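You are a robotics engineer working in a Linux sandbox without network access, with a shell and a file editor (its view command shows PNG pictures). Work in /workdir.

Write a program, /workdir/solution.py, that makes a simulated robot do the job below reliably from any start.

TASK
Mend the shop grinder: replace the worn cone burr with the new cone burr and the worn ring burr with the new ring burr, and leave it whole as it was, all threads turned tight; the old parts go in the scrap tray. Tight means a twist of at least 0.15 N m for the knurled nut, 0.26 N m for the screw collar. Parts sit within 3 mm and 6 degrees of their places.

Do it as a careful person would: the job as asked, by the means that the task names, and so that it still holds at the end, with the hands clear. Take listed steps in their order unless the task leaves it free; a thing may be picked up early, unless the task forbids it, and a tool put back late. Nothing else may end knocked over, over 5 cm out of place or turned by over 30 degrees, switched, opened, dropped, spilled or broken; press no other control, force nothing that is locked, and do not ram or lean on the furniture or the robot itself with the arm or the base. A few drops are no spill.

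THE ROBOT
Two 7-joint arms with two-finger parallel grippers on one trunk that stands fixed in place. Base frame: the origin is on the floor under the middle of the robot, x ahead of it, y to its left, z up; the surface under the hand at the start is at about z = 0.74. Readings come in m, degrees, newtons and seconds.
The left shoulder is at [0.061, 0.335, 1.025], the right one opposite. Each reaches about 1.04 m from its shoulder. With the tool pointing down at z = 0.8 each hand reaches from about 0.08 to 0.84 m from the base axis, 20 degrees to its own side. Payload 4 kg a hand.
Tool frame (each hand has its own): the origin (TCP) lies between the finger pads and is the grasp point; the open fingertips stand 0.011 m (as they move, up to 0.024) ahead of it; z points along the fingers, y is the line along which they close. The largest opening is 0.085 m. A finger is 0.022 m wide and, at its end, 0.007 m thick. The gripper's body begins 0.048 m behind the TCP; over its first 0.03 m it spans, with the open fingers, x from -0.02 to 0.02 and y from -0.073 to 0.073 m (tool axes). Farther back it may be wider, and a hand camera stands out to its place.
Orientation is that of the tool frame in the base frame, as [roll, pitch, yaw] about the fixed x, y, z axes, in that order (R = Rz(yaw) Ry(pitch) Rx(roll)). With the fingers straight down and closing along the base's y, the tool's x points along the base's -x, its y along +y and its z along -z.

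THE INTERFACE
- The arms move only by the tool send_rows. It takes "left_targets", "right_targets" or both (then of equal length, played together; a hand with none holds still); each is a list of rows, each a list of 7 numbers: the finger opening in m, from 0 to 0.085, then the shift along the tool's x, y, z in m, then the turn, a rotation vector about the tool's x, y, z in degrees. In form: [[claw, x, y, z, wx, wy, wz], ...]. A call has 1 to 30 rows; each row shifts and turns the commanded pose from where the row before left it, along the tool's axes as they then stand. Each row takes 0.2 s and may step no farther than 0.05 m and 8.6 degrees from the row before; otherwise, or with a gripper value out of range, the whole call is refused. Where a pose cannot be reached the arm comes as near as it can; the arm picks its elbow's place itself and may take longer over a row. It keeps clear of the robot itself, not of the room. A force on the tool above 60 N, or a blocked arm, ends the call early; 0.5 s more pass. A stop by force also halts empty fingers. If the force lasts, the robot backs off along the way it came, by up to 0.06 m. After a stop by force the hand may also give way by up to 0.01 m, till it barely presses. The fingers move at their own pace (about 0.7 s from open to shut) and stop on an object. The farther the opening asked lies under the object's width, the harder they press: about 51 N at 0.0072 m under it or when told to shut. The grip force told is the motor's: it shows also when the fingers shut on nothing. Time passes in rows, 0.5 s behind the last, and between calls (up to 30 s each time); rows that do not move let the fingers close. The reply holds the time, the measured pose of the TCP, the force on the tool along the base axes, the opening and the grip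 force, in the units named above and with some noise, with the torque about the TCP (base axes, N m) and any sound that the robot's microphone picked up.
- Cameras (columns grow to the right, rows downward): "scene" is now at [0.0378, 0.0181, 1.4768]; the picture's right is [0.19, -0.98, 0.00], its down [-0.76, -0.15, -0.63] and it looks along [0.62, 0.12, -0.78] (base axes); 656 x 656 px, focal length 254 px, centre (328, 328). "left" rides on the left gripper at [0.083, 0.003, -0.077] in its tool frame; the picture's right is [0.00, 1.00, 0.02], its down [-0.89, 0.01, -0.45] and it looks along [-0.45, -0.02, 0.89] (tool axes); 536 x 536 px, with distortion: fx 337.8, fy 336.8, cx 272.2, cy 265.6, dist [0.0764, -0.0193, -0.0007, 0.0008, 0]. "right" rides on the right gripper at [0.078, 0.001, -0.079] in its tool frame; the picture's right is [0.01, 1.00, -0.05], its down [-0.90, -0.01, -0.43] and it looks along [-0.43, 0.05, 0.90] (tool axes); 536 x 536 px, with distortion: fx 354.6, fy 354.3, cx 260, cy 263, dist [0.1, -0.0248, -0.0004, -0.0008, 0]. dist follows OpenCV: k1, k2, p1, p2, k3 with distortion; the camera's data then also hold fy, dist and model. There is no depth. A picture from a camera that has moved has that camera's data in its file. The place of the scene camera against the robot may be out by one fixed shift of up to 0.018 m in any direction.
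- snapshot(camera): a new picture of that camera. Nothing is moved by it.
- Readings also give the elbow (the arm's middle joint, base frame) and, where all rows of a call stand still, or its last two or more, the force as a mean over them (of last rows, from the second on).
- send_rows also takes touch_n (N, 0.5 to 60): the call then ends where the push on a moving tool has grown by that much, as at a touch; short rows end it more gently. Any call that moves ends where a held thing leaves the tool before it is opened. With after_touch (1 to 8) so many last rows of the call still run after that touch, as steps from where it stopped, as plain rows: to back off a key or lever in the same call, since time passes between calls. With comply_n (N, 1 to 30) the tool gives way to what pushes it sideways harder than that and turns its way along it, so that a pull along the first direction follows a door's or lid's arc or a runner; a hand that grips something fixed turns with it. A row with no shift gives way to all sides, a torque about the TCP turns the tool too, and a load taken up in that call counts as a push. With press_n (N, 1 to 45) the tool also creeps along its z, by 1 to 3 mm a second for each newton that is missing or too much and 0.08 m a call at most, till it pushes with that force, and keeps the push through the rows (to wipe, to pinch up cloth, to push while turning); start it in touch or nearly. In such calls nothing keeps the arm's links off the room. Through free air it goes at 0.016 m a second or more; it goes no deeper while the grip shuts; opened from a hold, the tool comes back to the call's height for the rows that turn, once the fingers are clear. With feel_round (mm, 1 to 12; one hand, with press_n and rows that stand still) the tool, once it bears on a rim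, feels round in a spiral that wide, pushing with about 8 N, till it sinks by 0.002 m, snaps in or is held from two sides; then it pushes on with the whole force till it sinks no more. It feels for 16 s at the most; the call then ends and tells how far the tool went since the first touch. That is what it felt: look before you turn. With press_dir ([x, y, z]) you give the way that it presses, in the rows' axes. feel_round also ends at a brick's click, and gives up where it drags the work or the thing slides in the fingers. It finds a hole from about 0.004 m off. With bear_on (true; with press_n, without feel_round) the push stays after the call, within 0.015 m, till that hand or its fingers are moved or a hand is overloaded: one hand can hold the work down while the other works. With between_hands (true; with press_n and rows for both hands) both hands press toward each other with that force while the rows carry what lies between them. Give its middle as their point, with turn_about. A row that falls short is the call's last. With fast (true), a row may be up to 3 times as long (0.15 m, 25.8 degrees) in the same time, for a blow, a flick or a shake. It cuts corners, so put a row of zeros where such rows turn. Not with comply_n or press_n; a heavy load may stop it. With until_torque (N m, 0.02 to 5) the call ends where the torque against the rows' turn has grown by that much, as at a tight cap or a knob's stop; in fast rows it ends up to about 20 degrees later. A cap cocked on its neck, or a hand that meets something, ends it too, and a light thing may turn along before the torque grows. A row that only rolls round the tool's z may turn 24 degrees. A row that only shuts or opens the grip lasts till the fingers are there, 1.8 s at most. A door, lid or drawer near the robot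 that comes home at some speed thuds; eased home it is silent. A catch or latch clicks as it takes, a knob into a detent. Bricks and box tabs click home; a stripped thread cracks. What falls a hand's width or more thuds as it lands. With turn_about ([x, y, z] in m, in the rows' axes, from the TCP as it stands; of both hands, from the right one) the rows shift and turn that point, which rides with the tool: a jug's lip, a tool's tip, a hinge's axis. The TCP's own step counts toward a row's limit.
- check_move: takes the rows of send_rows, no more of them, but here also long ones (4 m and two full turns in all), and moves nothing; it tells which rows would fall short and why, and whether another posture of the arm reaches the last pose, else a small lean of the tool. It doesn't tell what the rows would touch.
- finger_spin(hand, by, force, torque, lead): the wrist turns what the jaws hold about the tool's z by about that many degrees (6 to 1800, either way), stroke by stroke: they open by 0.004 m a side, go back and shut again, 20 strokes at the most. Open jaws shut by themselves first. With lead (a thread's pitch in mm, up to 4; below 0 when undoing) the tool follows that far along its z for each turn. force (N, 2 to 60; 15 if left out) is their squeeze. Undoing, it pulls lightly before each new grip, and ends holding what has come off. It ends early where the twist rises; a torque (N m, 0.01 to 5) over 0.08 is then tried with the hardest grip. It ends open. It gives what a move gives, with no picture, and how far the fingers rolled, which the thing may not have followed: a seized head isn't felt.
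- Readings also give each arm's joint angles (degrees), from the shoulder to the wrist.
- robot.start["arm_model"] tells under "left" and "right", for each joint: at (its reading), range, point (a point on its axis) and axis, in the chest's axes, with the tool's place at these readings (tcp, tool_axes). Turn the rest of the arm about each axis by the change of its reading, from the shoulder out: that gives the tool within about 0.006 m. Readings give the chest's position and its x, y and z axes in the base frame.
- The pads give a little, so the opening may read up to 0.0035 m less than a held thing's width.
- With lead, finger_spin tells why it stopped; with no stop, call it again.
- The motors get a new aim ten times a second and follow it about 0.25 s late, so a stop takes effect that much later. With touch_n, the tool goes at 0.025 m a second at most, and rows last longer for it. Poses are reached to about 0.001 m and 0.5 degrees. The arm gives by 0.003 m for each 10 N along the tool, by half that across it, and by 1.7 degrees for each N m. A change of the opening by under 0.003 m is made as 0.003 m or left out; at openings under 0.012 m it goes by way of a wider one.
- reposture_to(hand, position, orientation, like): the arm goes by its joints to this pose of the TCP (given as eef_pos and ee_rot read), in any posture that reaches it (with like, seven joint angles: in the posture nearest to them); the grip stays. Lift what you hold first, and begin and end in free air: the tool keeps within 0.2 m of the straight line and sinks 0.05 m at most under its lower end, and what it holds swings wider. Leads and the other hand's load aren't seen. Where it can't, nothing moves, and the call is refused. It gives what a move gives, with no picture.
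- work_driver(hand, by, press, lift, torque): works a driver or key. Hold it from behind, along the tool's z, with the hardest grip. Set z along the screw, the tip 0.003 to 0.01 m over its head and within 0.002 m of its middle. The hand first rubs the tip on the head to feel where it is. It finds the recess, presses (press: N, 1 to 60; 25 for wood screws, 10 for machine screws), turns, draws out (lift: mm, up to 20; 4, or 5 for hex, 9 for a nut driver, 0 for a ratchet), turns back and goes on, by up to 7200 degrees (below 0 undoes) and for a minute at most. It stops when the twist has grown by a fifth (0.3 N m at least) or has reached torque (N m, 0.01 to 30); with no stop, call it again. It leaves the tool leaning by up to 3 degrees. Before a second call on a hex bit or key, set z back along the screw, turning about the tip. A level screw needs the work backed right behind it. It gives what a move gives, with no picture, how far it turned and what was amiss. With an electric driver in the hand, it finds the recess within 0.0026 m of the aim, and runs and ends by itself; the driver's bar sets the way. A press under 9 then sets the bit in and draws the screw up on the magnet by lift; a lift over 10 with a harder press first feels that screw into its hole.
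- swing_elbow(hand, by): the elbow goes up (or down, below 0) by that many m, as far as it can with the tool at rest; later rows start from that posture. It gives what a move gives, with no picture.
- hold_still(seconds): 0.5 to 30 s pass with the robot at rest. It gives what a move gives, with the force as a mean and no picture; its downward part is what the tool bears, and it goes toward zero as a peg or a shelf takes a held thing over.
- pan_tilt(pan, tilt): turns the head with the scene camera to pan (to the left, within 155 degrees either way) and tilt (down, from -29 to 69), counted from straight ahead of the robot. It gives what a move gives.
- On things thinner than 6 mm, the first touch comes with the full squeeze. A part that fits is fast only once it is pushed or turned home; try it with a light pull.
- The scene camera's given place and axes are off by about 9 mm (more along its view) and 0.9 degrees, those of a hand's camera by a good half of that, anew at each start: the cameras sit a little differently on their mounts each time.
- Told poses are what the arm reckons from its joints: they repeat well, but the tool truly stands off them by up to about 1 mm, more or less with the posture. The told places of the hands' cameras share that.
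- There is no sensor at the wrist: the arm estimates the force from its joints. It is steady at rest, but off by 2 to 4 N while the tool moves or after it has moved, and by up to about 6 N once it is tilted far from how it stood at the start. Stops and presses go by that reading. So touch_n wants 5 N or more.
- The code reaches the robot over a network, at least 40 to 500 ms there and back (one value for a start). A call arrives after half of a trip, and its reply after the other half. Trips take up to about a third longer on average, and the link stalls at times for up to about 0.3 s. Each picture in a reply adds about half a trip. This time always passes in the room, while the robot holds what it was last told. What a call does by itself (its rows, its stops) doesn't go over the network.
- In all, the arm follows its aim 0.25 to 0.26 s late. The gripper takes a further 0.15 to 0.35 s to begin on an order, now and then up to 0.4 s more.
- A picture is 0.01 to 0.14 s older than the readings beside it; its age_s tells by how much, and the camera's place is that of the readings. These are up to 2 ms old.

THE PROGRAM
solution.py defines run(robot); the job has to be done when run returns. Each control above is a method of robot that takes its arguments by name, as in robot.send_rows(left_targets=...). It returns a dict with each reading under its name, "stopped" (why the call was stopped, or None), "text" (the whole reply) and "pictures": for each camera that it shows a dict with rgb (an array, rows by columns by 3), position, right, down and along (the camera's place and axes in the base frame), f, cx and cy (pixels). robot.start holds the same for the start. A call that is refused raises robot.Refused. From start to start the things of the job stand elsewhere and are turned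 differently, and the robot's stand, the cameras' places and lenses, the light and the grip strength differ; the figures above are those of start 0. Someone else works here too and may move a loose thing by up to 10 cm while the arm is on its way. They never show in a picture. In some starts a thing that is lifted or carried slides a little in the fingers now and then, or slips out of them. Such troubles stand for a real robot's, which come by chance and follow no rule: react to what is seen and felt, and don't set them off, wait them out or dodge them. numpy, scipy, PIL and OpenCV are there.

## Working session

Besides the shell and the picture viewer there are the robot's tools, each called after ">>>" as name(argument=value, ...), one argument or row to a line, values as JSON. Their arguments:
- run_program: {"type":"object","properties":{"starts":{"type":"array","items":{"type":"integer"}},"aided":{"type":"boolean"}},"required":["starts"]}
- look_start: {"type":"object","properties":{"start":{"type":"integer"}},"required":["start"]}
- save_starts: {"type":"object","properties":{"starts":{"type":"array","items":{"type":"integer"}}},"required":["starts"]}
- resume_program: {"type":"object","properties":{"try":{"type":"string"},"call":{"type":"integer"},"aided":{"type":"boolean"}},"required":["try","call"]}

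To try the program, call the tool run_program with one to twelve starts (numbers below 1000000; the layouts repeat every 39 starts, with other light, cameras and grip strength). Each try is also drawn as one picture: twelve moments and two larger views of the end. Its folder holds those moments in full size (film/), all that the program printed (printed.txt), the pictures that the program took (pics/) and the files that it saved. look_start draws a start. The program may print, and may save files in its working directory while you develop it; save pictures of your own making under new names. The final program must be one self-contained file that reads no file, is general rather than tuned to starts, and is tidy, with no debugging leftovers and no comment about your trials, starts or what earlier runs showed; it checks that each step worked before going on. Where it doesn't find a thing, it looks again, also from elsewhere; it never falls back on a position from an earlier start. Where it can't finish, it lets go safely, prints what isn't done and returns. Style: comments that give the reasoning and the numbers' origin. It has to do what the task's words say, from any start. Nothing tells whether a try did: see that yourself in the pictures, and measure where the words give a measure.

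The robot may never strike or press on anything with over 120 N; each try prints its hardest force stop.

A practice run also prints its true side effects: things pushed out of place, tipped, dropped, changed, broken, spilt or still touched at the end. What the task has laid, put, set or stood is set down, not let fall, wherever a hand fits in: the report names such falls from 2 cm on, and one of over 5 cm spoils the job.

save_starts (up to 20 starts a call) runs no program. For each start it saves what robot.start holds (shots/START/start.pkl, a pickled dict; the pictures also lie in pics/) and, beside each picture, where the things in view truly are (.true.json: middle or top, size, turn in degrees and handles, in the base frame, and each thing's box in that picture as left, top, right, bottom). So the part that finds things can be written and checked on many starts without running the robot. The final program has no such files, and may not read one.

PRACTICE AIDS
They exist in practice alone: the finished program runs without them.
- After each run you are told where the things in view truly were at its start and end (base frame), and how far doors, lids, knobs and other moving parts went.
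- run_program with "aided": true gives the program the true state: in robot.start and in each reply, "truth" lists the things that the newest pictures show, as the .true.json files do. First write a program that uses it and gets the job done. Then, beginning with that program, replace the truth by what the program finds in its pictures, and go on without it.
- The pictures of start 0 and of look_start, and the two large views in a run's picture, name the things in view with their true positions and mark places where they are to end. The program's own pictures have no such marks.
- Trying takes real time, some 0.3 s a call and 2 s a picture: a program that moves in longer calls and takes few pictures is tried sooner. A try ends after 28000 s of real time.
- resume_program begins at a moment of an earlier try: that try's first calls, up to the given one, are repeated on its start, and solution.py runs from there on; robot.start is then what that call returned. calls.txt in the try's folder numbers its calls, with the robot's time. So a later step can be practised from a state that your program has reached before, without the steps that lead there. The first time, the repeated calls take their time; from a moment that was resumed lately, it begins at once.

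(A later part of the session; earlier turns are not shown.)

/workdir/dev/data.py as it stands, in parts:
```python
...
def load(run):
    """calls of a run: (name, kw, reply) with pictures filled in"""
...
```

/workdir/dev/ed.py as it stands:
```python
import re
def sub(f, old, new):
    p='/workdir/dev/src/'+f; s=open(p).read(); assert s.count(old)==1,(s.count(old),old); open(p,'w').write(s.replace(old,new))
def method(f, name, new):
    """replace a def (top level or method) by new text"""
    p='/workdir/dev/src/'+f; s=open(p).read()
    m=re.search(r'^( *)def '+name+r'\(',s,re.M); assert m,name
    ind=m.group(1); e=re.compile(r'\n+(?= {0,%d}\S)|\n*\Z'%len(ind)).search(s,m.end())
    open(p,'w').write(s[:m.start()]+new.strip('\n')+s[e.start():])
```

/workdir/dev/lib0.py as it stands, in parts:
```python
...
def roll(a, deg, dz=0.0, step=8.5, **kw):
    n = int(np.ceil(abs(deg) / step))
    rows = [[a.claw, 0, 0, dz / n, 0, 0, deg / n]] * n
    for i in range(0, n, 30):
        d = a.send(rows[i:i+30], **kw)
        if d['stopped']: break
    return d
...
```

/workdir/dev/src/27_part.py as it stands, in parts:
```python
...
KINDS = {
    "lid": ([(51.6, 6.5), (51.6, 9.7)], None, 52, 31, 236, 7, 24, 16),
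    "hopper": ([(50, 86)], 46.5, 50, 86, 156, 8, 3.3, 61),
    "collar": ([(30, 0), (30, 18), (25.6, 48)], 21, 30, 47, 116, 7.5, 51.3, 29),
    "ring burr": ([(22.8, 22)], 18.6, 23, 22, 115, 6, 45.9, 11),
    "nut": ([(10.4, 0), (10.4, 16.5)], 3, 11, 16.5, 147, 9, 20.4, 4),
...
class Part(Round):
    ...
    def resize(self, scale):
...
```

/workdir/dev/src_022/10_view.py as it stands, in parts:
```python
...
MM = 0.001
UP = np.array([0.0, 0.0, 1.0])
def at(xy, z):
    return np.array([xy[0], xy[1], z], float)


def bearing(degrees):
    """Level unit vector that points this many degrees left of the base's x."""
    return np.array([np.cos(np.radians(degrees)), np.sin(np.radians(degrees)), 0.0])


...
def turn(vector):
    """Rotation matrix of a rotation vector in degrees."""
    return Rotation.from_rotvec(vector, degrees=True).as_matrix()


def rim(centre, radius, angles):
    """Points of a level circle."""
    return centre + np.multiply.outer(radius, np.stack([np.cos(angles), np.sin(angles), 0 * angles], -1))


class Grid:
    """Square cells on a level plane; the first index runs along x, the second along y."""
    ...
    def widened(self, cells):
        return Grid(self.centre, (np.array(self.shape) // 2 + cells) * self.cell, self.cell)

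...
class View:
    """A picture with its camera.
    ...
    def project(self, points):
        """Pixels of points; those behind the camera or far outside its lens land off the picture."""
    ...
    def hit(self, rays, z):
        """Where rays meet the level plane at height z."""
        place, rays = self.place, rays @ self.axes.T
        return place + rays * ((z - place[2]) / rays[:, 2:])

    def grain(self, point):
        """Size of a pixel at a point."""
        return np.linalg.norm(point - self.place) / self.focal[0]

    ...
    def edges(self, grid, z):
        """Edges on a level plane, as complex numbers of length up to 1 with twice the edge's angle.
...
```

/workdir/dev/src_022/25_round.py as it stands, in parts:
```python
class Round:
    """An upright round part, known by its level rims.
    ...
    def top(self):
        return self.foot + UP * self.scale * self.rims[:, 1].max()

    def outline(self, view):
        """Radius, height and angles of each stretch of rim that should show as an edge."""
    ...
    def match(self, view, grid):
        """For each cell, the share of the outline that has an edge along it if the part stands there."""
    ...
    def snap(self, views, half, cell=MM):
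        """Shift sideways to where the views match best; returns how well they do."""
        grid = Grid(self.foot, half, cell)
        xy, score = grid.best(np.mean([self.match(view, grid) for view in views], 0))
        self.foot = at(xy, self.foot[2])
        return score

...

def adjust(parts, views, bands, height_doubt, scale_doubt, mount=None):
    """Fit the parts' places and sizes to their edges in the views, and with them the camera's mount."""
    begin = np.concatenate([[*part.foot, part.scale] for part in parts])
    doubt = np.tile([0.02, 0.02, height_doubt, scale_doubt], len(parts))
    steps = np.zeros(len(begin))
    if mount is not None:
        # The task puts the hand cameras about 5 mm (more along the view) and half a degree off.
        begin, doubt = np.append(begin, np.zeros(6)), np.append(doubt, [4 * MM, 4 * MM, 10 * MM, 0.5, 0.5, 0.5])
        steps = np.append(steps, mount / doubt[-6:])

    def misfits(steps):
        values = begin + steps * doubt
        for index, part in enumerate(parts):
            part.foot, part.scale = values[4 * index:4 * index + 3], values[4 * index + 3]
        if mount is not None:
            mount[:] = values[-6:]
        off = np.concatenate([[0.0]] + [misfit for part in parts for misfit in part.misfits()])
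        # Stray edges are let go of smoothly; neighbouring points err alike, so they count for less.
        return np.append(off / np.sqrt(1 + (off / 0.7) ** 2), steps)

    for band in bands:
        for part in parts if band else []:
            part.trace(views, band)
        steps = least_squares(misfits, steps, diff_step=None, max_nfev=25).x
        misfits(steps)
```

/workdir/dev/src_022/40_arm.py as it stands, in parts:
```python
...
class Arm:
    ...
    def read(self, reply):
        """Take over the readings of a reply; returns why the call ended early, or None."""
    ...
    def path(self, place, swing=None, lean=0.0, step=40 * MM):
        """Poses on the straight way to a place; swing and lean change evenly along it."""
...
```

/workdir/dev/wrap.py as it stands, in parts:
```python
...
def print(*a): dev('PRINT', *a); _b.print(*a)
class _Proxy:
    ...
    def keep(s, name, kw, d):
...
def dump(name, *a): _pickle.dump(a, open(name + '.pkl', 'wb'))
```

>>> run_program(
  starts=[54,55,56,57,58,59,60,61,63,65,66,69],
  aided=true,
)

```text
start 54: the program ran to its end; ended at 1673 s after 892 calls; force stops 0; side effects: none; picture: runs/024_start54/film.png
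truly, at the start (base frame, m): new cone burr middle [0.67, -0.004, 0.759], turned -19.0 degrees; new ring burr middle [0.661, 0.326, 0.759], turned -104.0 degrees; bean hopper middle [0.574, 0.266, 0.949], turned -88.0 degrees; hopper lid middle [0.574, 0.266, 1.002], turned -88.0 degrees; screw collar middle [0.574, 0.266, 0.889], turned -88.0 degrees; scrap tray top [0.667, 0.495, 0.752], turned -107.0 degrees; outlet gate middle [0.457, -0.073, 0.792], turned -81.0 degrees; slotted block middle [0.457, -0.073, 0.76], turned -81.0 degrees; white bush middle [0.525, -0.086, 0.759], turned -101.0 degrees; star knob middle [0.608, -0.108, 0.762], turned -63.0 degrees; steel arm middle [0.597, -0.171, 0.769], turned 3.0 degrees; brass arm middle [0.577, -0.23, 0.769], turned 2.0 degrees
truly, at the end (base frame, m): bean hopper middle [0.574, 0.266, 0.949], turned -86.0 degrees; hopper lid middle [0.575, 0.266, 1.002], turned -88.0 degrees; screw collar middle [0.574, 0.266, 0.889], turned -61.0 degrees; worn cone burr middle [0.657, 0.463, 0.764], turned 49.0 degrees; worn ring burr middle [0.673, 0.517, 0.763], turned -157.0 degrees; scrap tray top [0.667, 0.495, 0.752], turned -107.0 degrees; outlet gate middle [0.457, -0.073, 0.792], turned -81.0 degrees
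Beginning this step anew, as the nut slipped out of the fingers.
Beginning this step anew, as the spacer slipped out of the fingers.

start 55: the program ran to its end; ended at 1650 s after 837 calls; force stops 0; side effects: none; picture: runs/024_start55/film.png
truly, at the start (base frame, m): new cone burr middle [0.575, 0.077, 0.761], turned 60.0 degrees; new ring burr middle [0.65, 0.15, 0.76], turned 60.0 degrees; bean hopper middle [0.606, 0.256, 0.96], turned -87.0 degrees; hopper lid middle [0.606, 0.256, 1.016], turned -87.0 degrees; screw collar middle [0.606, 0.256, 0.897], turned -87.0 degrees; scrap tray top [0.693, 0.478, 0.752], turned -77.0 degrees; outlet gate middle [0.525, -0.067, 0.794], turned -100.0 degrees; chaff brush middle [0.511, 0.451, 0.848], turned -127.0 degrees; slotted block middle [0.525, -0.067, 0.76], turned -100.0 degrees; white bush middle [0.612, -0.095, 0.761], turned -51.0 degrees
truly, at the end (base frame, m): bean hopper middle [0.606, 0.257, 0.96], turned -88.0 degrees; hopper lid middle [0.607, 0.257, 1.016], turned -86.0 degrees; screw collar middle [0.606, 0.256, 0.897], turned 108.0 degrees; worn cone burr middle [0.702, 0.444, 0.764], turned -69.0 degrees; worn ring burr middle [0.689, 0.498, 0.763], turned -109.0 degrees; scrap tray top [0.693, 0.478, 0.752], turned -77.0 degrees; outlet gate middle [0.525, -0.067, 0.794], turned -100.0 degrees; leaflet middle [0.872, 0.049, 0.875], turned -78.0 degrees; slotted block middle [0.525, -0.067, 0.76], turned -100.0 degrees

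start 56: the program ran to its end; ended at 2253 s after 1125 calls; force stops 0; side effects: none; picture: runs/024_start56/film.png
truly, at the start (base frame, m): new cone burr middle [0.591, 0.106, 0.749], turned -121.0 degrees; new ring burr middle [0.66, 0.043, 0.748], turned 8.0 degrees; bean hopper middle [0.653, 0.255, 0.946], turned -89.0 degrees; hopper lid middle [0.653, 0.255, 1.002], turned -89.0 degrees; screw collar middle [0.653, 0.255, 0.884], turned -89.0 degrees; scrap tray top [0.741, 0.439, 0.74], turned -103.0 degrees
truly, at the end (base frame, m): bean hopper middle [0.653, 0.256, 0.946], turned -89.0 degrees; hopper lid middle [0.654, 0.256, 1.002], turned -89.0 degrees; screw collar middle [0.653, 0.255, 0.884], turned 107.0 degrees; worn cone burr middle [0.733, 0.407, 0.753], turned 60.0 degrees; worn ring burr middle [0.745, 0.46, 0.752], turned -57.0 degrees; scrap tray top [0.741, 0.439, 0.74], turned -103.0 degrees; outlet gate middle [0.553, -0.098, 0.784], turned -104.0 degrees
Beginning this step anew, as the nut does not sit right.
Beginning this step anew, as the nut does not get tight.

start 57: the program ran to its end; ended at 1209 s after 716 calls; force stops 0; side effects: none; picture: runs/024_start57/film.png
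truly, at the start (base frame, m): new cone burr middle [0.531, 0.007, 0.744], turned 113.0 degrees; new ring burr middle [0.526, -0.098, 0.743], turned -51.0 degrees; bean hopper middle [0.584, 0.2, 0.945], turned -92.0 degrees; hopper lid middle [0.584, 0.2, 1.002], turned -92.0 degrees; screw collar middle [0.584, 0.2, 0.882], turned -92.0 degrees; scrap tray top [0.697, 0.408, 0.735], turned -103.0 degrees
truly, at the end (base frame, m): new cone burr middle [0.584, 0.2, 0.868], turned -93.0 degrees; new ring burr middle [0.526, -0.098, 0.743], turned -51.0 degrees; spacer ring middle [0.584, 0.2, 0.885], turned -79.0 degrees; bean hopper middle [0.644, 0.053, 0.778], turned 113.0 degrees; finger guard middle [0.644, 0.053, 0.777], turned 113.0 degrees; hopper lid middle [0.518, 0.377, 0.748], turned -73.0 degrees; knurled nut middle [0.725, 0.247, 0.741], turned -154.0 degrees; screw collar middle [0.452, 0.077, 0.757], turned -155.0 degrees; worn cone burr middle [0.689, 0.373, 0.748], turned 46.0 degrees; worn ring burr middle [0.702, 0.427, 0.747], turned -40.0 degrees; scrap tray top [0.697, 0.408, 0.735], turned -103.0 degrees; washing-up liquid middle [0.915, 0.354, 0.826], turned -170.0 degrees; scrap tray middle [0.697, 0.408, 0.747], turned -103.0 degrees
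Beginning this step anew, as the nut slipped out of the fingers.
Beginning this step anew, as the nut is not to be found.
Beginning this step anew, as the nut is not to be found.
Beginning this step anew, as the nut is not to be found.
Beginning this step anew, as the nut is not to be found.
Stopped, as the nut gave trouble 5 times. Not done: fit the nut, fit the new ring burr, fit the collar, fit the hopper, fit the lid.

start 58: the program ran to its end; ended at 1567 s after 842 calls; force stops 0; side effects: none; picture: runs/024_start58/film.png
truly, at the start (base frame, m): new cone burr middle [0.566, -0.012, 0.753], turned -48.0 degrees; new ring burr middle [0.668, -0.068, 0.752], turned 154.0 degrees; bean hopper middle [0.65, 0.088, 0.942], turned -102.0 degrees; hopper lid middle [0.65, 0.088, 0.995], turned -102.0 degrees; screw collar middle [0.65, 0.088, 0.882], turned -102.0 degrees; scrap tray top [0.773, 0.254, 0.746], turned -116.0 degrees; outlet gate middle [0.435, -0.214, 0.788], turned -77.0 degrees; slotted block middle [0.435, -0.214, 0.754], turned -77.0 degrees
truly, at the end (base frame, m): bean hopper middle [0.65, 0.088, 0.942], turned -103.0 degrees; hopper lid middle [0.65, 0.087, 0.995], turned -103.0 degrees; screw collar middle [0.65, 0.088, 0.882], turned -61.0 degrees; worn cone burr middle [0.758, 0.222, 0.758], turned -29.0 degrees; worn ring burr middle [0.783, 0.273, 0.757], turned -160.0 degrees; scrap tray top [0.773, 0.254, 0.746], turned -116.0 degrees; outlet gate middle [0.435, -0.214, 0.788], turned -77.0 degrees

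start 59: the program ran to its end; ended at 1518 s after 811 calls; force stops 0; side effects: none; picture: runs/024_start59/film.png
truly, at the start (base frame, m): new cone burr middle [0.494, 0.129, 0.76], turned -161.0 degrees; new ring burr middle [0.649, -0.016, 0.76], turned 117.0 degrees; bean hopper middle [0.645, 0.127, 0.954], turned -93.0 degrees; hopper lid middle [0.645, 0.127, 1.008], turned -93.0 degrees; screw collar middle [0.645, 0.127, 0.893], turned 152.0 degrees; scrap tray top [0.77, 0.319, 0.752], turned -98.0 degrees; outlet gate middle [0.503, -0.187, 0.792], turned -138.0 degrees; slotted block middle [0.503, -0.187, 0.76], turned -138.0 degrees
truly, at the end (base frame, m): bean hopper middle [0.646, 0.127, 0.953], turned -93.0 degrees; hopper lid middle [0.645, 0.127, 1.008], turned -93.0 degrees; screw collar middle [0.645, 0.127, 0.892], turned 66.0 degrees; worn cone burr middle [0.765, 0.284, 0.764], turned 57.0 degrees; worn ring burr middle [0.773, 0.339, 0.763], turned -43.0 degrees; scrap tray top [0.77, 0.319, 0.752], turned -98.0 degrees; outlet gate middle [0.503, -0.187, 0.792], turned -138.0 degrees; leaflet middle [0.894, -0.056, 0.888], turned -87.0 degrees; white bush middle [0.628, -0.204, 0.762], turned -75.0 degrees

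start 60: the program ran to its end; ended at 1677 s after 883 calls; force stops 0; side effects: none; picture: runs/024_start60/film.png
truly, at the start (base frame, m): new cone burr middle [0.794, 0.271, 0.746], turned 72.0 degrees; new ring burr middle [0.56, 0.048, 0.745], turned 44.0 degrees; bean hopper middle [0.676, 0.215, 0.945], turned -92.0 degrees; hopper lid middle [0.676, 0.215, 1.001], turned -92.0 degrees; screw collar middle [0.676, 0.215, 0.882], turned 23.0 degrees; scrap tray top [0.771, 0.389, 0.737], turned -73.0 degrees; outlet gate middle [0.565, -0.141, 0.778], turned -102.0 degrees; slotted block middle [0.565, -0.141, 0.745], turned -102.0 degrees; white bush middle [0.645, -0.107, 0.746], turned -137.0 degrees
truly, at the end (base frame, m): bean hopper middle [0.676, 0.215, 0.945], turned -92.0 degrees; hopper lid middle [0.676, 0.215, 1.001], turned -91.0 degrees; screw collar middle [0.676, 0.215, 0.882], turned -109.0 degrees; worn cone burr middle [0.782, 0.354, 0.75], turned -139.0 degrees; worn ring burr middle [0.765, 0.408, 0.749], turned 165.0 degrees; scrap tray top [0.771, 0.389, 0.737], turned -73.0 degrees; washing-up liquid middle [0.779, 0.016, 0.828], turned 18.0 degrees; outlet gate middle [0.565, -0.141, 0.778], turned -102.0 degrees; white bush middle [0.645, -0.107, 0.746], turned -137.0 degrees

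start 61: the program ran to its end; ended at 1597 s after 849 calls; force stops 0; side effects: none; picture: runs/024_start61/film.png
truly, at the start (base frame, m): new cone burr middle [0.565, -0.006, 0.754], turned 149.0 degrees; new ring burr middle [0.502, -0.061, 0.753], turned -27.0 degrees; bean hopper middle [0.589, 0.123, 0.944], turned -92.0 degrees; hopper lid middle [0.589, 0.123, 0.997], turned -92.0 degrees; screw collar middle [0.589, 0.123, 0.884], turned -92.0 degrees; scrap tray top [0.683, 0.312, 0.746], turned -93.0 degrees; outlet gate middle [0.434, -0.244, 0.788], turned -122.0 degrees
truly, at the end (base frame, m): bean hopper middle [0.588, 0.123, 0.944], turned -91.0 degrees; hopper lid middle [0.588, 0.123, 0.997], turned -92.0 degrees; screw collar middle [0.589, 0.123, 0.884], turned -6.0 degrees; worn cone burr middle [0.681, 0.276, 0.758], turned -90.0 degrees; worn ring burr middle [0.683, 0.331, 0.757], turned -25.0 degrees; scrap tray top [0.683, 0.312, 0.746], turned -93.0 degrees; tumbler middle [0.611, -0.168, 0.788], turned -83.0 degrees; outlet gate middle [0.434, -0.244, 0.788], turned -122.0 degrees

start 63: the program ran to its end; ended at 1721 s after 863 calls; force stops 0; side effects: none; picture: runs/024_start63/film.png
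truly, at the start (base frame, m): new cone burr middle [0.755, 0.087, 0.752], turned 156.0 degrees; new ring burr middle [0.686, 0.154, 0.751], turned 89.0 degrees; bean hopper middle [0.693, 0.27, 0.951], turned -85.0 degrees; hopper lid middle [0.693, 0.27, 1.008], turned -85.0 degrees; screw collar middle [0.693, 0.27, 0.888], turned -85.0 degrees; scrap tray top [0.778, 0.465, 0.743], turned -66.0 degrees; outlet gate middle [0.581, -0.092, 0.786], turned -65.0 degrees
truly, at the end (base frame, m): bean hopper middle [0.694, 0.27, 0.951], turned -85.0 degrees; hopper lid middle [0.694, 0.27, 1.008], turned -85.0 degrees; screw collar middle [0.693, 0.27, 0.888], turned -8.0 degrees; worn cone burr middle [0.793, 0.433, 0.756], turned -56.0 degrees; worn ring burr middle [0.77, 0.484, 0.755], turned -9.0 degrees; scrap tray top [0.778, 0.465, 0.743], turned -66.0 degrees; outlet gate middle [0.581, -0.092, 0.786], turned -65.0 degrees; white bush middle [0.691, -0.043, 0.752], turned -50.0 degrees; leaflet middle [0.956, 0.03, 0.867], turned -83.0 degrees

start 65: the program ran to its end; ended at 1526 s after 875 calls; force stops 0; side effects: none; picture: runs/024_start65/film.png
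truly, at the start (base frame, m): new cone burr middle [0.659, -0.017, 0.748], turned 52.0 degrees; new ring burr middle [0.604, -0.071, 0.747], turned 84.0 degrees; bean hopper middle [0.633, 0.17, 0.937], turned -90.0 degrees; hopper lid middle [0.633, 0.17, 0.99], turned -90.0 degrees; screw collar middle [0.633, 0.17, 0.877], turned -90.0 degrees; scrap tray top [0.718, 0.373, 0.74], turned -92.0 degrees; outlet gate middle [0.499, -0.189, 0.783], turned -100.0 degrees; slotted block middle [0.499, -0.189, 0.749], turned -100.0 degrees
truly, at the end (base frame, m): bean hopper middle [0.633, 0.17, 0.937], turned -91.0 degrees; hopper lid middle [0.633, 0.17, 0.99], turned -90.0 degrees; screw collar middle [0.633, 0.17, 0.877], turned 127.0 degrees; worn cone burr middle [0.719, 0.337, 0.752], turned 2.0 degrees; worn ring burr middle [0.719, 0.393, 0.751], turned -129.0 degrees; scrap tray top [0.718, 0.373, 0.74], turned -92.0 degrees; outlet gate middle [0.499, -0.189, 0.783], turned -100.0 degrees; leaflet middle [0.904, 0.046, 0.865], turned -76.0 degrees

start 66: the program ran to its end; ended at 1560 s after 837 calls; force stops 0; side effects: none; picture: runs/024_start66/film.png
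truly, at the start (base frame, m): new cone burr middle [0.517, 0.114, 0.751], turned 145.0 degrees; new ring burr middle [0.601, 0.062, 0.75], turned -98.0 degrees; bean hopper middle [0.58, 0.26, 0.938], turned -81.0 degrees; hopper lid middle [0.58, 0.26, 0.991], turned -81.0 degrees; screw collar middle [0.58, 0.26, 0.879], turned -81.0 degrees; scrap tray top [0.622, 0.464, 0.743], turned -63.0 degrees; outlet gate middle [0.51, -0.086, 0.786], turned -126.0 degrees; slotted block middle [0.51, -0.086, 0.752], turned -126.0 degrees
truly, at the end (base frame, m): bean hopper middle [0.579, 0.259, 0.938], turned -80.0 degrees; hopper lid middle [0.58, 0.26, 0.991], turned -81.0 degrees; screw collar middle [0.58, 0.26, 0.879], turned 104.0 degrees; worn cone burr middle [0.639, 0.434, 0.755], turned -139.0 degrees; worn ring burr middle [0.614, 0.483, 0.754], turned -68.0 degrees; scrap tray top [0.622, 0.464, 0.743], turned -63.0 degrees; outlet gate middle [0.51, -0.086, 0.786], turned -126.0 degrees
Beginning this step anew, as the worn ring burr slipped out of the fingers.

start 69: the program ran to its end; ended at 1561 s after 855 calls; force stops 0; side effects: none; picture: runs/024_start69/film.png
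truly, at the start (base frame, m): new cone burr middle [0.642, 0.06, 0.743], turned -83.0 degrees; new ring burr middle [0.392, -0.011, 0.742], turned 58.0 degrees; bean hopper middle [0.534, 0.192, 0.946], turned -86.0 degrees; hopper lid middle [0.534, 0.192, 1.002], turned -86.0 degrees; screw collar middle [0.534, 0.192, 0.882], turned -86.0 degrees; scrap tray top [0.61, 0.398, 0.735], turned -73.0 degrees; outlet gate middle [0.469, -0.166, 0.778], turned -52.0 degrees; white bush middle [0.56, -0.137, 0.744], turned -129.0 degrees; slotted block middle [0.469, -0.166, 0.743], turned -52.0 degrees
truly, at the end (base frame, m): bean hopper middle [0.534, 0.192, 0.946], turned -87.0 degrees; hopper lid middle [0.534, 0.192, 1.002], turned -86.0 degrees; screw collar middle [0.534, 0.192, 0.882], turned 179.0 degrees; worn cone burr middle [0.62, 0.365, 0.748], turned -97.0 degrees; worn ring burr middle [0.605, 0.419, 0.747], turned -91.0 degrees; scrap tray top [0.61, 0.398, 0.735], turned -73.0 degrees; outlet gate middle [0.469, -0.166, 0.778], turned -52.0 degrees; white bush middle [0.56, -0.137, 0.744], turned -129.0 degrees
```

```bash
cd /workdir; python dev/sum.py 024; cat > dev/falls.py <<'E'
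import re,sys,glob
N={'lid': 'hopper lid', 'hopper': 'bean hopper', 'collar': 'screw collar', 'nut': 'knurled nut', 'spacer': 'spacer ring'}
for f in sorted(glob.glob(f'runs/{sys.argv[1]}*/log.txt')):
  L=open(f).read().split('\n')
  for i,l in enumerate(L):
    m=re.match(r'PRINT.*as the (.*) slipped',l)
    if m:
        n=N.get(m.group(1),m.group(1))
        prev=[x for x in L[max(0,i-12):i] if ' send ' in x]
        print(f.split('/')[1],n,'INJ' if any('INJECT' in x for x in L[i-6:i]) else 'real',[re.search(r'p=\[[^]]*\]',x).group(0) for x in prev[-3:]])
        for x in L[i:]:
            if x.strip().startswith('= '+n): print('   ',x.strip()[:140]); break
E
python dev/falls.py 024; grep -h "^slide" runs/024*/log.txt
```

```text
024_start54 elbow -0.05 0.03 x3 ncon-0.1 spa-0.1 nut-0.1 nrin+0.0 col-0.5 hop-0.1 lid+0.2
024_start55 elbow -0.06 0.02 x2 ncon-0.5 spa-0.6 nut-0.5 nrin-0.5 col-0.8 hop-0.6 lid-1.2
024_start56 elbow -0.05 0.02 x2 ncon-0.7 spa-0.4 nut+0.1 nut+0.4 nut+0.4 nrin-0.5 col-0.7 hop-0.4 lid-0.3
024_start57 elbow -0.06 -0.01 x1 ncon-0.2 spa+17.1 +17.4 -0.3
024_start58 elbow -0.03 0.02 x2 ncon+0.8 spa+0.4 nut+0.1 nrin+0.9 col-0.1 hop-0.2 lid-0.1
024_start59 elbow -0.04 0.03 x2 ncon-0.4 spa-0.3 nut-0.4 nrin+0.2 col-0.4 hop-0.1 lid-0.5
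024_start60 elbow -0.02 0.01 x1 ncon+0.0 spa-2.0 nut-0.4 nrin-0.1 col+0.2 hop+0.0 lid-1.0
024_start61 elbow -0.05 0.02 x2 ncon-0.2 spa+0.0 nut-0.0 nrin-0.2 col-0.1 hop-0.3 lid-0.5
024_start63 elbow -0.03 0.02 x2 ncon+0.5 spa+0.0 nut-0.3 nrin+0.6 col+0.2 hop-0.1 lid+0.2
024_start65 elbow -0.04 0.01 x1 ncon+0.5 spa+0.4 nut+0.8 nrin+0.7 col+0.2 hop+0.3 lid+0.4
024_start66 elbow -0.06 0.01 x1 ncon+0.7 spa+0.1 nut+0.5 nrin+0.5 col+0.2 hop-0.3 lid+0.8
024_start69 elbow -0.08 0.02 x3 ncon-0.9 spa-0.5 nut+0.2 nrin-0.4 col+0.1 hop-0.5 lid-0.7
grip lid -0.6/-0.5/-0.2/0.1/0.1; hop -1.2/-0.9/0.1/0.58/0.7; col -0.9/-0.75/-0.3/0.3/0.5; wrin -0.5/-0.3/0.1/0.2/0.2; nut -7.7/-1/-0.6/0.4/0.7; spa -1.3/-0.88/0/0.26/0.6; wcon -0.7/-0.28/0/0.3/0.4; ncon -8.6/-4.6/-0.05/0.4/0.8; nrin -7.7/-4.9/-0.2/0.26/0.7
set lid -1/-0.65/0.48/0.97/1.4; hop -0.85/-0.44/0.83/1.3/1.6; col -0.34/-0.17/0.36/0.92/1.1; wrin -0.9/-0.81/0.38/0.96/1.1; nut -0.87/-0.75/0.31/1.1/1.3; spa -1.2/-0.99/0.24/0.92/1.3; wcon -0.78/-0.45/1/1.6/1.9; nrin -0.44/-0.42/-0.32/-0.22/-0.2; ncon 0.83/0.87/1/1.2/1.2
top lid -0.7/-0.25/-0.1/0.16/0.6; col -0.5/-0.26/0.1/1/1.3; wrin -0.46/-0.25/0.35/0.9/1.1; nut -1/-0.59/0/0.4/0.5; spa -0.31/-0.17/0.1/0.7/0.92; wcon 0.13/0.17/0.96/1.4/1.6; ncon -0.5/-0.19/0/0.19/0.3; nrin -0.4/-0.3/0.1/0.2/0.4
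pick lid 12/12/14/60/66; hop 27/36/59/67/81; col 8/12/13/31/38; wrin 2/2/6/10/12; nut -5.7/5.3/9/31/32; spa 5.7/6/14/26/31; wcon 6/6/10/10/10; ncon 8.4/11/24/31/43; nrin 5.3/9.8/26/33/35
inspect hop 0.52/0.55/0.6/0.64/0.69; dz -2/-0.73/0.36/1.3/2; nut 0.09/0.16/0.78/0.82/0.84; spa 0.08/0.7/0.74/0.79/0.81; ncon 0.15/0.72/0.79/0.85/0.89; nrin 0.09/0.38/0.73/0.82/0.87; col 0.1/0.66/0.76/0.79/0.82; lid 0.66/0.7/0.8/0.87/0.87
lined  0.033/0.15/0.28/0.57/1.3
024_start54 knurled nut real ['p=[0.5757 0.2665 0.943]', 'p=[0.5748 0.2663 0.9673]', 'p=[0.4717 0.2019 0.9671]']
    = knurled nut [0.41, 0.174, 0.756] yaw 34.0 tilt 0 [0.747, 0.764]
024_start54 spacer ring real ['p=[0.5745 0.2665 0.9537]', 'p=[0.5739 0.2664 0.9635]', 'p=[0.599 0.1421 0.9626]']
    = spacer ring [0.613, 0.072, 0.751] yaw -14.0 tilt 180 [0.747, 0.755]
024_start57 knurled nut real ['p=[0.7114 0.2734 0.7589]', 'p=[0.7123 0.2737 0.7791]', 'p=[0.7118 0.2737 0.8752]']
024_start66 worn ring burr real ['p=[0.5796 0.2597 0.8922]', 'p=[0.5797 0.2596 0.9145]', 'p=[0.5799 0.2596 0.9211]']
    = worn ring burr [0.58, 0.26, 0.865] yaw -77.0 tilt 0 [0.854, 0.876]
slide spacer 1.0 0.5584
slide spacer 1.5 0.5297
```

```bash
cd /workdir && grep -nE "^(seat|turned|top nut|pull|PRINT|carry nut|VS nut|grip nut|lined|axis)|fing " runs/024_start56/log.txt | cut -c1-170 | awk '/carry nut/{c++} c>=1' | grep -v "^[0-9]*:grip" | head -120
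```

```text
443:carry nut 0 elbow -0.046
453:top nut True [-0.2056 -0.1573 -0.3285]
471:pull 0.0
483:pull 0.0
495:pull 0.0
507:pull 0.0
520:pull 0.1
534:pull 0.0
547:pull 4.7
576:VS nut [0.5183 0.1577 0.7356] [ 0.3 -0.3 -0.4]
736:lined 3.5 [-0.2016  0.0741  4.5954]
742:seat new cone burr [0. 0.] [ 0.2484  0.1494 -0.7486]
796:lined 4 [-0.2114 -0.2274  4.6964]
800:seat spacer [0. 0.] [-0.0657 -0.0335 -0.4265]
816:carry nut 0 elbow -0.0366
828:VS nut [0.5181 0.1583 0.735 ] [ 0.1  0.3 -1. ]
855:lined 4.5 [0.2177 0.1767 5.5258]
859:seat nut [0. 0.] [-0.1427 -0.5932  0.0679]
865:turned nut 0.75 of 4.87 False
875:turned nut 1.5 of 4.87 False
886:turned nut 2.25 of 4.87 False
896:turned nut 3.0 of 4.87 False
906:turned nut 3.75 of 4.87 False
918:turned nut 4.5 of 4.87 False
928:turned nut 5.06 of 4.87 True
939:top nut True [-0.7056  0.0427  0.1   ]
948:  548 fing n= c= {'hand': 'left' 'by': 80 'force': 40 'torque': 0.35 'lead': 1.0} t=1047.2 p=[0.6539 0.2554 0.9187] r=[180.0 0.3 12.9] w=0.0337 g=0.1 F=[2.4 -1.2 2.0]
961:top nut True [ 0.2944 -0.4573  0.4   ]
963:PRINT Beginning this step anew, as the nut does not sit right.
966:carry nut 1 elbow -0.0082
976:top nut True [-0.3056  0.0427  0.3   ]
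994:pull 0.0
1007:pull 0.0
1019:pull 0.0
1031:pull 0.0
1043:pull 0.0
1055:pull 0.0
1068:pull 4.5
1090:lined 3 [0.1502 0.3021 4.0824]
1094:seat nut [0. 0.] [-0.1201 -0.1884  0.4249]
1101:turned nut 0.75 of 4.87 False
1112:turned nut 1.5 of 4.87 False
1123:turned nut 2.25 of 4.87 False
1134:turned nut 3.0 of 4.87 False
1144:turned nut 3.75 of 4.87 False
1154:turned nut 4.5 of 4.87 False
1164:turned nut 5.06 of 4.87 True
1175:top nut True [-0.1056 -0.4573  0.4   ]
1191:turned nut 5.09 of 4.87 True
1202:top nut True [-0.3056  0.0427  0.5   ]
1219:turned nut 5.12 of 4.87 True
1230:top nut True [-0.7056  0.1427  0.4   ]
1241:PRINT Beginning this step anew, as the nut does not get tight.
1246:carry nut 2 elbow -0.0056
1255:top nut True [-0.1056  0.7427  0.4   ]
1273:pull 0.0
1285:pull 0.0
1298:pull 0.0
1310:pull 0.0
1323:pull 0.1
1336:pull 0.0
1350:pull 4.2
1365:lined 4 [ 0.1415 -0.095   4.4833]
1369:seat nut [0. 0.] [-0.2278 -0.3352  0.4248]
1375:turned nut 0.75 of 4.87 False
1385:turned nut 1.5 of 4.87 False
1396:turned nut 2.25 of 4.87 False
1406:turned nut 3.0 of 4.87 False
1417:turned nut 3.75 of 4.87 False
1427:turned nut 4.5 of 4.87 False
1438:turned nut 5.07 of 4.87 True
1449:top nut True [ 0.1944 -0.0573  0.4   ]
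1465:turned nut 5.09 of 4.87 True
1476:top nut True [ 0.0944 -0.1573  0.3   ]
1485:  898 fing n= c= {'hand': 'left' 'by': 80 'force': 40 'torque': 0.35 'lead': 1.0} t=1833.4 p=[0.6533 0.2554 0.919] r=[-180.0 0.2 32.6] w=0.0331 g=0.0 F=[0.7 -0.4 0.9
1498:top nut True [-0.1056 -0.0573  0.3   ]
1500:VS nut [0.6536 0.2557 0.8903] [ 0.6  0.7 -0.7]
1538:lined 4.5 [ 0.3131 -0.102   5.4144]
1542:seat new ring burr [0. 0.] [ 0.278   0.048  -0.5405]
1608:lined 2.5 [-0.9931  0.8212  2.7467]
1613:seat collar [0. 0.] [-0.6472  0.2937 -0.7399]
1619:turned collar 0.56 of 4.22 False
1629:turned collar 1.13 of 4.22 False
1639:turned collar 1.69 of 4.22 False
1649:turned collar 2.25 of 4.22 False
1659:turned collar 2.81 of 4.22 False
1670:turned collar 3.38 of 4.22 False
1681:turned collar 3.94 of 4.22 False
1693:turned collar 4.1 of 4.22 True
1713:  1036 fing n= c= {'hand': 'left' 'by': 80 'force': 40 'torque': 0.46 'lead': 0.75} t=2127.1 p=[0.6544 0.2559 0.9111] r=[179.9 -0.1 28.2] w=0.0671 g=0.1 F=[3.0 0.0 1
1774:lined 4.5 [0.0077 0.1929 5.6182]
1780:seat hopper [0. 0.] [-0.2407  0.1798 -0.4458]
1849:lined 2.5 [-0.3427  0.0312  2.4587]
1853:seat lid [0. 0.] [ 0.1483  0.0594 -0.3392]
```

```bash
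cd /workdir && cat dev/data.py && cat > dev/t_fallen0.py <<'E'
import sys,re; sys.path.insert(0,'dev')
from data import *
import glob
for f in sorted(glob.glob('dev/src/*.py')): exec(open(f).read())
cases=[('023_start15','nut',[0.769,0.285,0.757]),('023_start16','cone burr',[0.516,-0.035,0.763]),('023_start17','nut',[0.633,0.174,0.746]),('023_start19','collar',[0.576,0.022,0.776]),('023_start20','nut',[0.585,0.101,0.772]),('023_start20','ring burr',[0.558,0.457,0.771]),('024_start57','nut',[0.725,0.247,0.741])]
rows=[];keep=[]
for run,kind,p in cases:
    p=np.array(p); C=load(run); H,B,axis,mount,sc=pickle.load(open(f'runs/{run}/bench.pkl','rb'))
    pics=[c[2]['pictures']['left'] for c in C if c[0]=='snapshot' and 'left' in c[2]['pictures']][-30:]
    keep.append((run,kind,p,pics,H,B,axis,mount,sc))
    V=[]
    for pic in pics:
        v=View(pic,mount); q=v.project(p)
        if (q>30).all() and q[0]<500 and q[1]<340: V.append((v.grain(p),q,pic))
    V.sort(key=lambda x:x[0]); print(run,len(V),[round(x[0]/MM,2) for x in V])
    ims=[]
    for g,q,pic in (V[:3]+V[3::3])[:7]:
        h=int(0.05/g); ims.append(cv2.resize(cv2.getRectSubPix(np.array(pic['rgb']),(2*h,2*h),tuple(map(float,q))),(200,200),interpolation=cv2.INTER_CUBIC))
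    ims+=[np.zeros((200,200,3),np.uint8)]*(7-len(ims)); rows.append(np.hstack(ims))
pickle.dump(keep,open('/tmp/fallen0.pkl','wb'))
cv2.imwrite('/tmp/m.png',np.vstack(rows)[...,::-1])
E
python dev/t_fallen0.py
```

```text
import pickle, glob, json, numpy as np
from PIL import Image
def load(run):
    """calls of a run: (name, kw, reply) with pictures filled in"""
    out=[]; f=open(f'runs/{run}/replies.pkl','rb')
    while True:
        try: out.append(pickle.load(f))
        except EOFError: break
    files={c:sorted(glob.glob(f'runs/{run}/pics/*_{c}.png'),key=lambda p:int(p.split('/')[-1].split('_')[0])) for c in ('left','right','scene')}
    for name,kw,d in out:
        for c,p in d['pictures'].items():
            while files[c]:
                fn=files[c].pop(0); j=json.load(open(fn[:-4]+'.json'))
                if np.allclose(j['position'],p['position'],atol=2e-4): p['file']=fn; p['rgb']=np.array(Image.open(fn).convert('RGB')); break
    return out
def truths(calls):
    T={}
    for _,_,d in calls:
        for t in d.get('truth') or []:
            if 'centre' in t: T[t['name']]=t
    return T
023_start15 30 [np.float64(0.45), np.float64(0.45), np.float64(0.5), np.float64(0.5), np.float64(1.35), np.float64(1.35), np.float64(1.35), np.float64(1.35), np.float64(1.36), np.float64(1.36), np.float64(1.36), np.float64(1.36), np.float64(1.36), np.float64(1.36), np.float64(1.37), np.float64(1.37), np.float64(1.37), np.float64(1.37), np.float64(1.39), np.float64(1.39), np.float64(1.39), np.float64(1.39), np.float64(1.39), np.float64(1.4), np.float64(1.4), np.float64(1.42), np.float64(1.42), np.float64(1.42), np.float64(1.45), np.float64(1.46)]
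023_start16 2 [np.float64(1.36), np.float64(1.43)]
023_start17 24 [np.float64(0.63), np.float64(0.63), np.float64(0.63), np.float64(0.63), np.float64(0.65), np.float64(0.65), np.float64(1.17), np.float64(1.17), np.float64(1.2), np.float64(1.2), np.float64(1.21), np.float64(1.21), np.float64(1.22), np.float64(1.22), np.float64(1.22), np.float64(1.22), np.float64(1.24), np.float64(1.24), np.float64(1.24), np.float64(1.24), np.float64(1.24), np.float64(1.24), np.float64(1.25), np.float64(1.25)]
023_start19 28 [np.float64(0.54), np.float64(0.54), np.float64(0.54), np.float64(0.54), np.float64(0.54), np.float64(0.55), np.float64(0.55), np.float64(0.55), np.float64(0.57), np.float64(0.6), np.float64(0.6), np.float64(0.61), np.float64(1.2), np.float64(1.2), np.float64(1.21), np.float64(1.21), np.float64(1.21), np.float64(1.21), np.float64(1.21), np.float64(1.21), np.float64(1.23), np.float64(1.23), np.float64(1.24), np.float64(1.24), np.float64(1.25), np.float64(1.25), np.float64(1.3), np.float64(1.3)]
023_start20 24 [np.float64(0.64), np.float64(0.64), np.float64(0.64), np.float64(0.64), np.float64(0.64), np.float64(0.64), np.float64(0.64), np.float64(0.64), np.float64(0.64), np.float64(0.64), np.float64(0.64), np.float64(0.64), np.float64(0.64), np.float64(0.65), np.float64(1.27), np.float64(1.28), np.float64(1.28), np.float64(1.29), np.float64(1.29), np.float64(1.29), np.float64(1.3), np.float64(1.31), np.float64(1.31), np.float64(1.34)]
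023_start20 1 [np.float64(1.52)]
024_start57 30 [np.float64(0.5), np.float64(0.5), np.float64(0.56), np.float64(0.56), np.float64(1.38), np.float64(1.38), np.float64(1.39), np.float64(1.39), np.float64(1.39), np.float64(1.39), np.float64(1.39), np.float64(1.39), np.float64(1.39), np.float64(1.39), np.float64(1.4), np.float64(1.4), np.float64(1.4), np.float64(1.4), np.float64(1.4), np.float64(1.4), np.float64(1.4), np.float64(1.4), np.float64(1.41), np.float64(1.41), np.float64(1.41), np.float64(1.41), np.float64(1.41), np.float64(1.47), np.float64(1.47), np.float64(1.47)]
```

View /tmp/m.png

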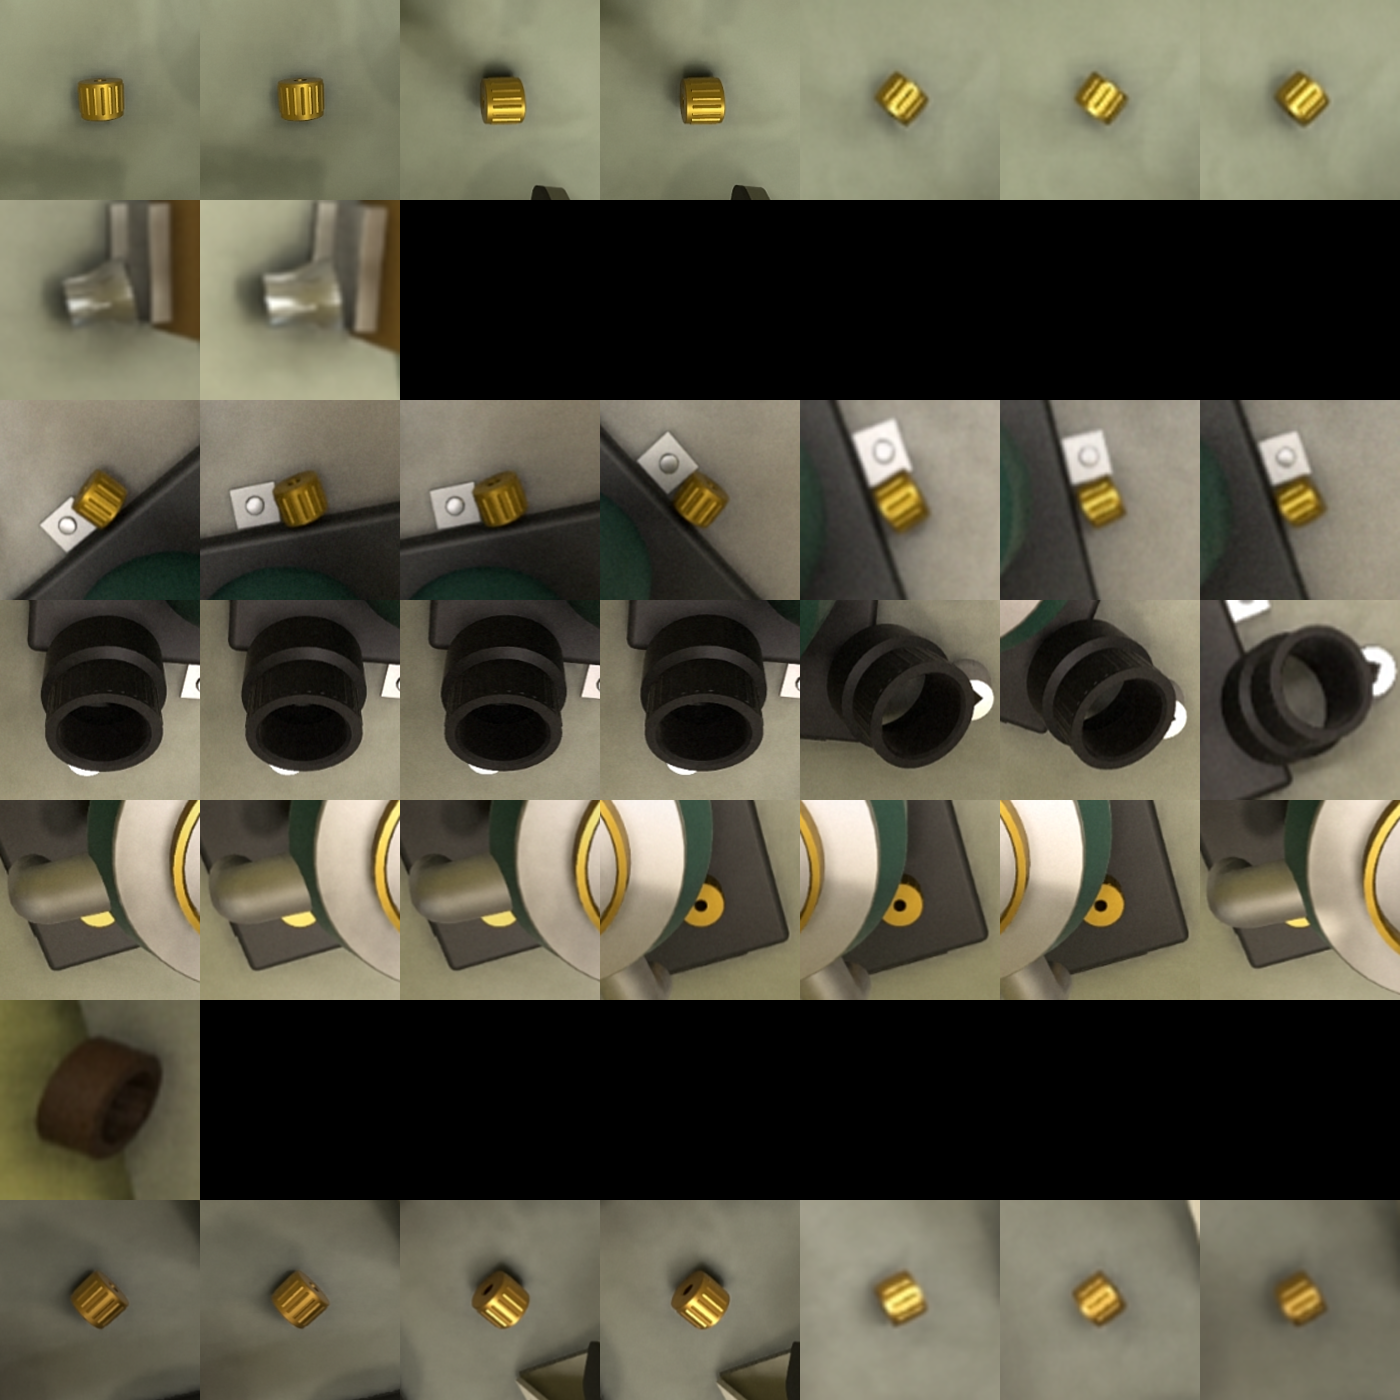

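```bash
cd /workdir && cp -r dev/src dev/src_024 && cat > /tmp/e2.py <<'E'
import sys; sys.path.insert(0,'dev')
from ed import *
method('25_round.py','match','''
    def contour(self, view):
        """The same in metres: the height of each stretch, its points about the axis, and which way they face."""
        return [(height * self.scale, rim(0, radius * self.scale, angles), angles)
                for radius, height, angles in self.outline(view)]

    def match(self, view, grid):
        """For each cell, the share of the outline that has an edge along it if the part stands there."""
        total, count = np.zeros(grid.shape), 0
        for height, points, angles in self.contour(view):
            cells = np.round(points[:, :2] / grid.cell).astype(int)
            reach = np.abs(cells).max() + 1
            doubled = view.edges(grid.widened(reach), self.foot[2] + height)
            for (i, j), angle in zip(cells + reach, angles):
                total += (doubled[i:i + grid.shape[0], j:j + grid.shape[1]] * complex(np.exp(-2j * angle))).real
            count += len(angles)
        return total / count
''')
sub('25_round.py','''def adjust(parts,''','''class Lying(Round):
    """A round part on its side, its top toward the bearing `yaw`; `foot` is the point under that top."""

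    def __init__(self, rims, foot, scale, yaw):
        super().__init__(rims, None, foot, scale)
        self.yaw = yaw

    def contour(self, view):
        # It rests on its two last rims. Its silhouette is cast on the level plane through its axis.
        (radius, height), (top_radius, top_height) = self.rims[-2:]
        axes = turn(UP * self.yaw) @ turn([0, 90 + np.degrees(np.arctan2(radius - top_radius, top_height - height)), 0])
        points = np.vstack([rim(UP * (height - top_height), radius, np.arange(36) * np.pi / 18) for radius, height in self.rims])
        points = self.foot + self.scale * (points @ axes.T + UP * top_radius)
        level = self.scale * top_radius
        cast = view.hit((points - view.place) @ view.axes, self.foot[2] + level) - self.foot
        hull = cv2.convexHull(np.float32(cast[:, :2]))[:, 0] @ [1, 1j]
        sides = np.roll(hull, -1) - hull
        ends = np.cumsum(np.abs(sides))
        marks = (np.arange(72) + 0.5) / 72 * ends[-1]
        side = np.searchsorted(ends, marks)
        points = (hull + sides)[side] - (ends[side] - marks) * np.exp(1j * np.angle(sides[side]))
        return [(level, np.column_stack([points.real, points.imag]), np.angle(sides[side]) + np.pi / 2)]


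def adjust(parts,''')
E
python /tmp/e2.py
cat > /tmp/t3.py <<'E'
import sys,re,time; sys.path.insert(0,'dev')
from data import *
import glob
for f in sorted(glob.glob('dev/src/*.py')): exec(open(f).read())
np.set_printoptions(precision=3,suppress=True,linewidth=200)
for run,kind,p,pics,H,B,axis,mount,sc in pickle.load(open('/tmp/fallen0.pkl','rb')):
    rims=KINDS[kind][0]; rims=[(KINDS[kind][2],0)]*(len(rims)==1)+rims
    V=[View(x,mount) for x in pics]
    close=[v for v in V if v.grain(p)<0.7*MM and (v.project(p)>20).all()][-2:]
    if close:
        t=time.time(); G=[Lying(rims,at(p,axis[2]+dz*MM)+bearing(y)*rims[-1][1]*MM/2,sc,y) for dz in (0,4,15) for y in range(0,360,5)]; S=np.array([g.snap(close,15*MM,0.75*MM) for g in G]).reshape(3,-1)
        U=max(Round(*KINDS[kind][:2],at(p,axis[2]+dz*MM),sc).snap(close,15*MM,0.75*MM) for dz in range(-2,18,2))
        print(run,kind,'close',S.max(1),S.argmax(1)*5,'upright',round(U,2),round(time.time()-t,1)); print('   ',S[0,:36:2].round(2))
    far=[v for v in V if v.grain(p)>1*MM][:3]
    t=time.time(); found=[]
    for xy in Grid(p+[0.02,0.03,0],0.13,0.06).xy.reshape(-1,2):
        G=[Lying(rims,at(xy,axis[2]),sc,y) for y in range(0,360,15)]; S=[g.snap(far,0.03,1.5*MM) for g in G]
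        found.append((max(S),*((G[np.argmax(S)].foot-p)[:2])))
    print(run,kind,'far',np.array(sorted(found)[::-1][:4]).tolist().__repr__()[:0],[tuple(np.round(f,3).tolist()) for f in sorted(found)[::-1][:4]],round(time.time()-t,1))
E
python /tmp/t3.py
```

```text
023_start15 nut close [0.666 0.558 0.361] [140 140 140] upright 0.35 1.2
    [0.21 0.22 0.29 0.31 0.43 0.49 0.49 0.44 0.38 0.32 0.3  0.3  0.35 0.46 0.67 0.41 0.34 0.23]
023_start15 nut far  [(0.676, -0.006, 0.004), (0.651, 0.006, -0.008), (0.335, -0.105, 0.054), (0.325, -0.066, -0.11)] 3.0
023_start16 cone burr far  [(0.367, 0.12, 0.176), (0.326, 0.165, 0.052), (0.298, 0.147, 0.062), (0.224, -0.049, 0.162)] 4.0
023_start17 nut close [0.777 0.614 0.41 ] [100 105 280] upright 0.39 1.2
    [0.51 0.52 0.52 0.42 0.29 0.25 0.23 0.27 0.36 0.49 0.78 0.65 0.45 0.34 0.28 0.3  0.32 0.42]
023_start17 nut far  [(0.672, 0.023, 0.011), (0.644, 0.023, -0.008), (0.547, -0.01, 0.0), (0.542, -0.01, 0.0)] 3.2
023_start19 collar close [0.313 0.328 0.32 ] [185 195 210] upright 0.3 3.9
    [0.26 0.24 0.22 0.25 0.26 0.26 0.27 0.24 0.23 0.24 0.23 0.28 0.23 0.23 0.26 0.27 0.25 0.28]
023_start19 collar far  [(0.363, -0.011, -0.024), (0.353, -0.01, -0.021), (0.327, 0.012, 0.015), (0.31, -0.022, 0.004)] 6.5
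023_start20 nut close [0.283 0.313 0.286] [180 180  10] upright 0.36 1.2
    [0.27 0.25 0.24 0.23 0.23 0.23 0.21 0.19 0.24 0.25 0.25 0.23 0.22 0.21 0.25 0.23 0.17 0.23]
023_start20 nut far  [(0.509, 0.059, -0.06), (0.431, 0.05, -0.051), (0.388, 0.059, -0.063), (0.323, -0.028, -0.033)] 3.3
023_start20 ring burr far  [(0.194, -0.016, -0.005), (0.191, -0.085, -0.084), (0.156, -0.034, -0.101), (0.144, 0.06, -0.077)] 5.8
024_start57 nut close [0.667 0.567 0.363] [295 120 295] upright 0.38 1.2
    [0.29 0.38 0.45 0.51 0.44 0.37 0.32 0.31 0.28 0.31 0.4  0.59 0.63 0.47 0.41 0.33 0.25 0.22]
024_start57 nut far  [(0.637, -0.004, 0.008), (0.633, 0.005, -0.007), (0.615, -0.124, 0.033), (0.446, -0.016, 0.176)] 3.1
```

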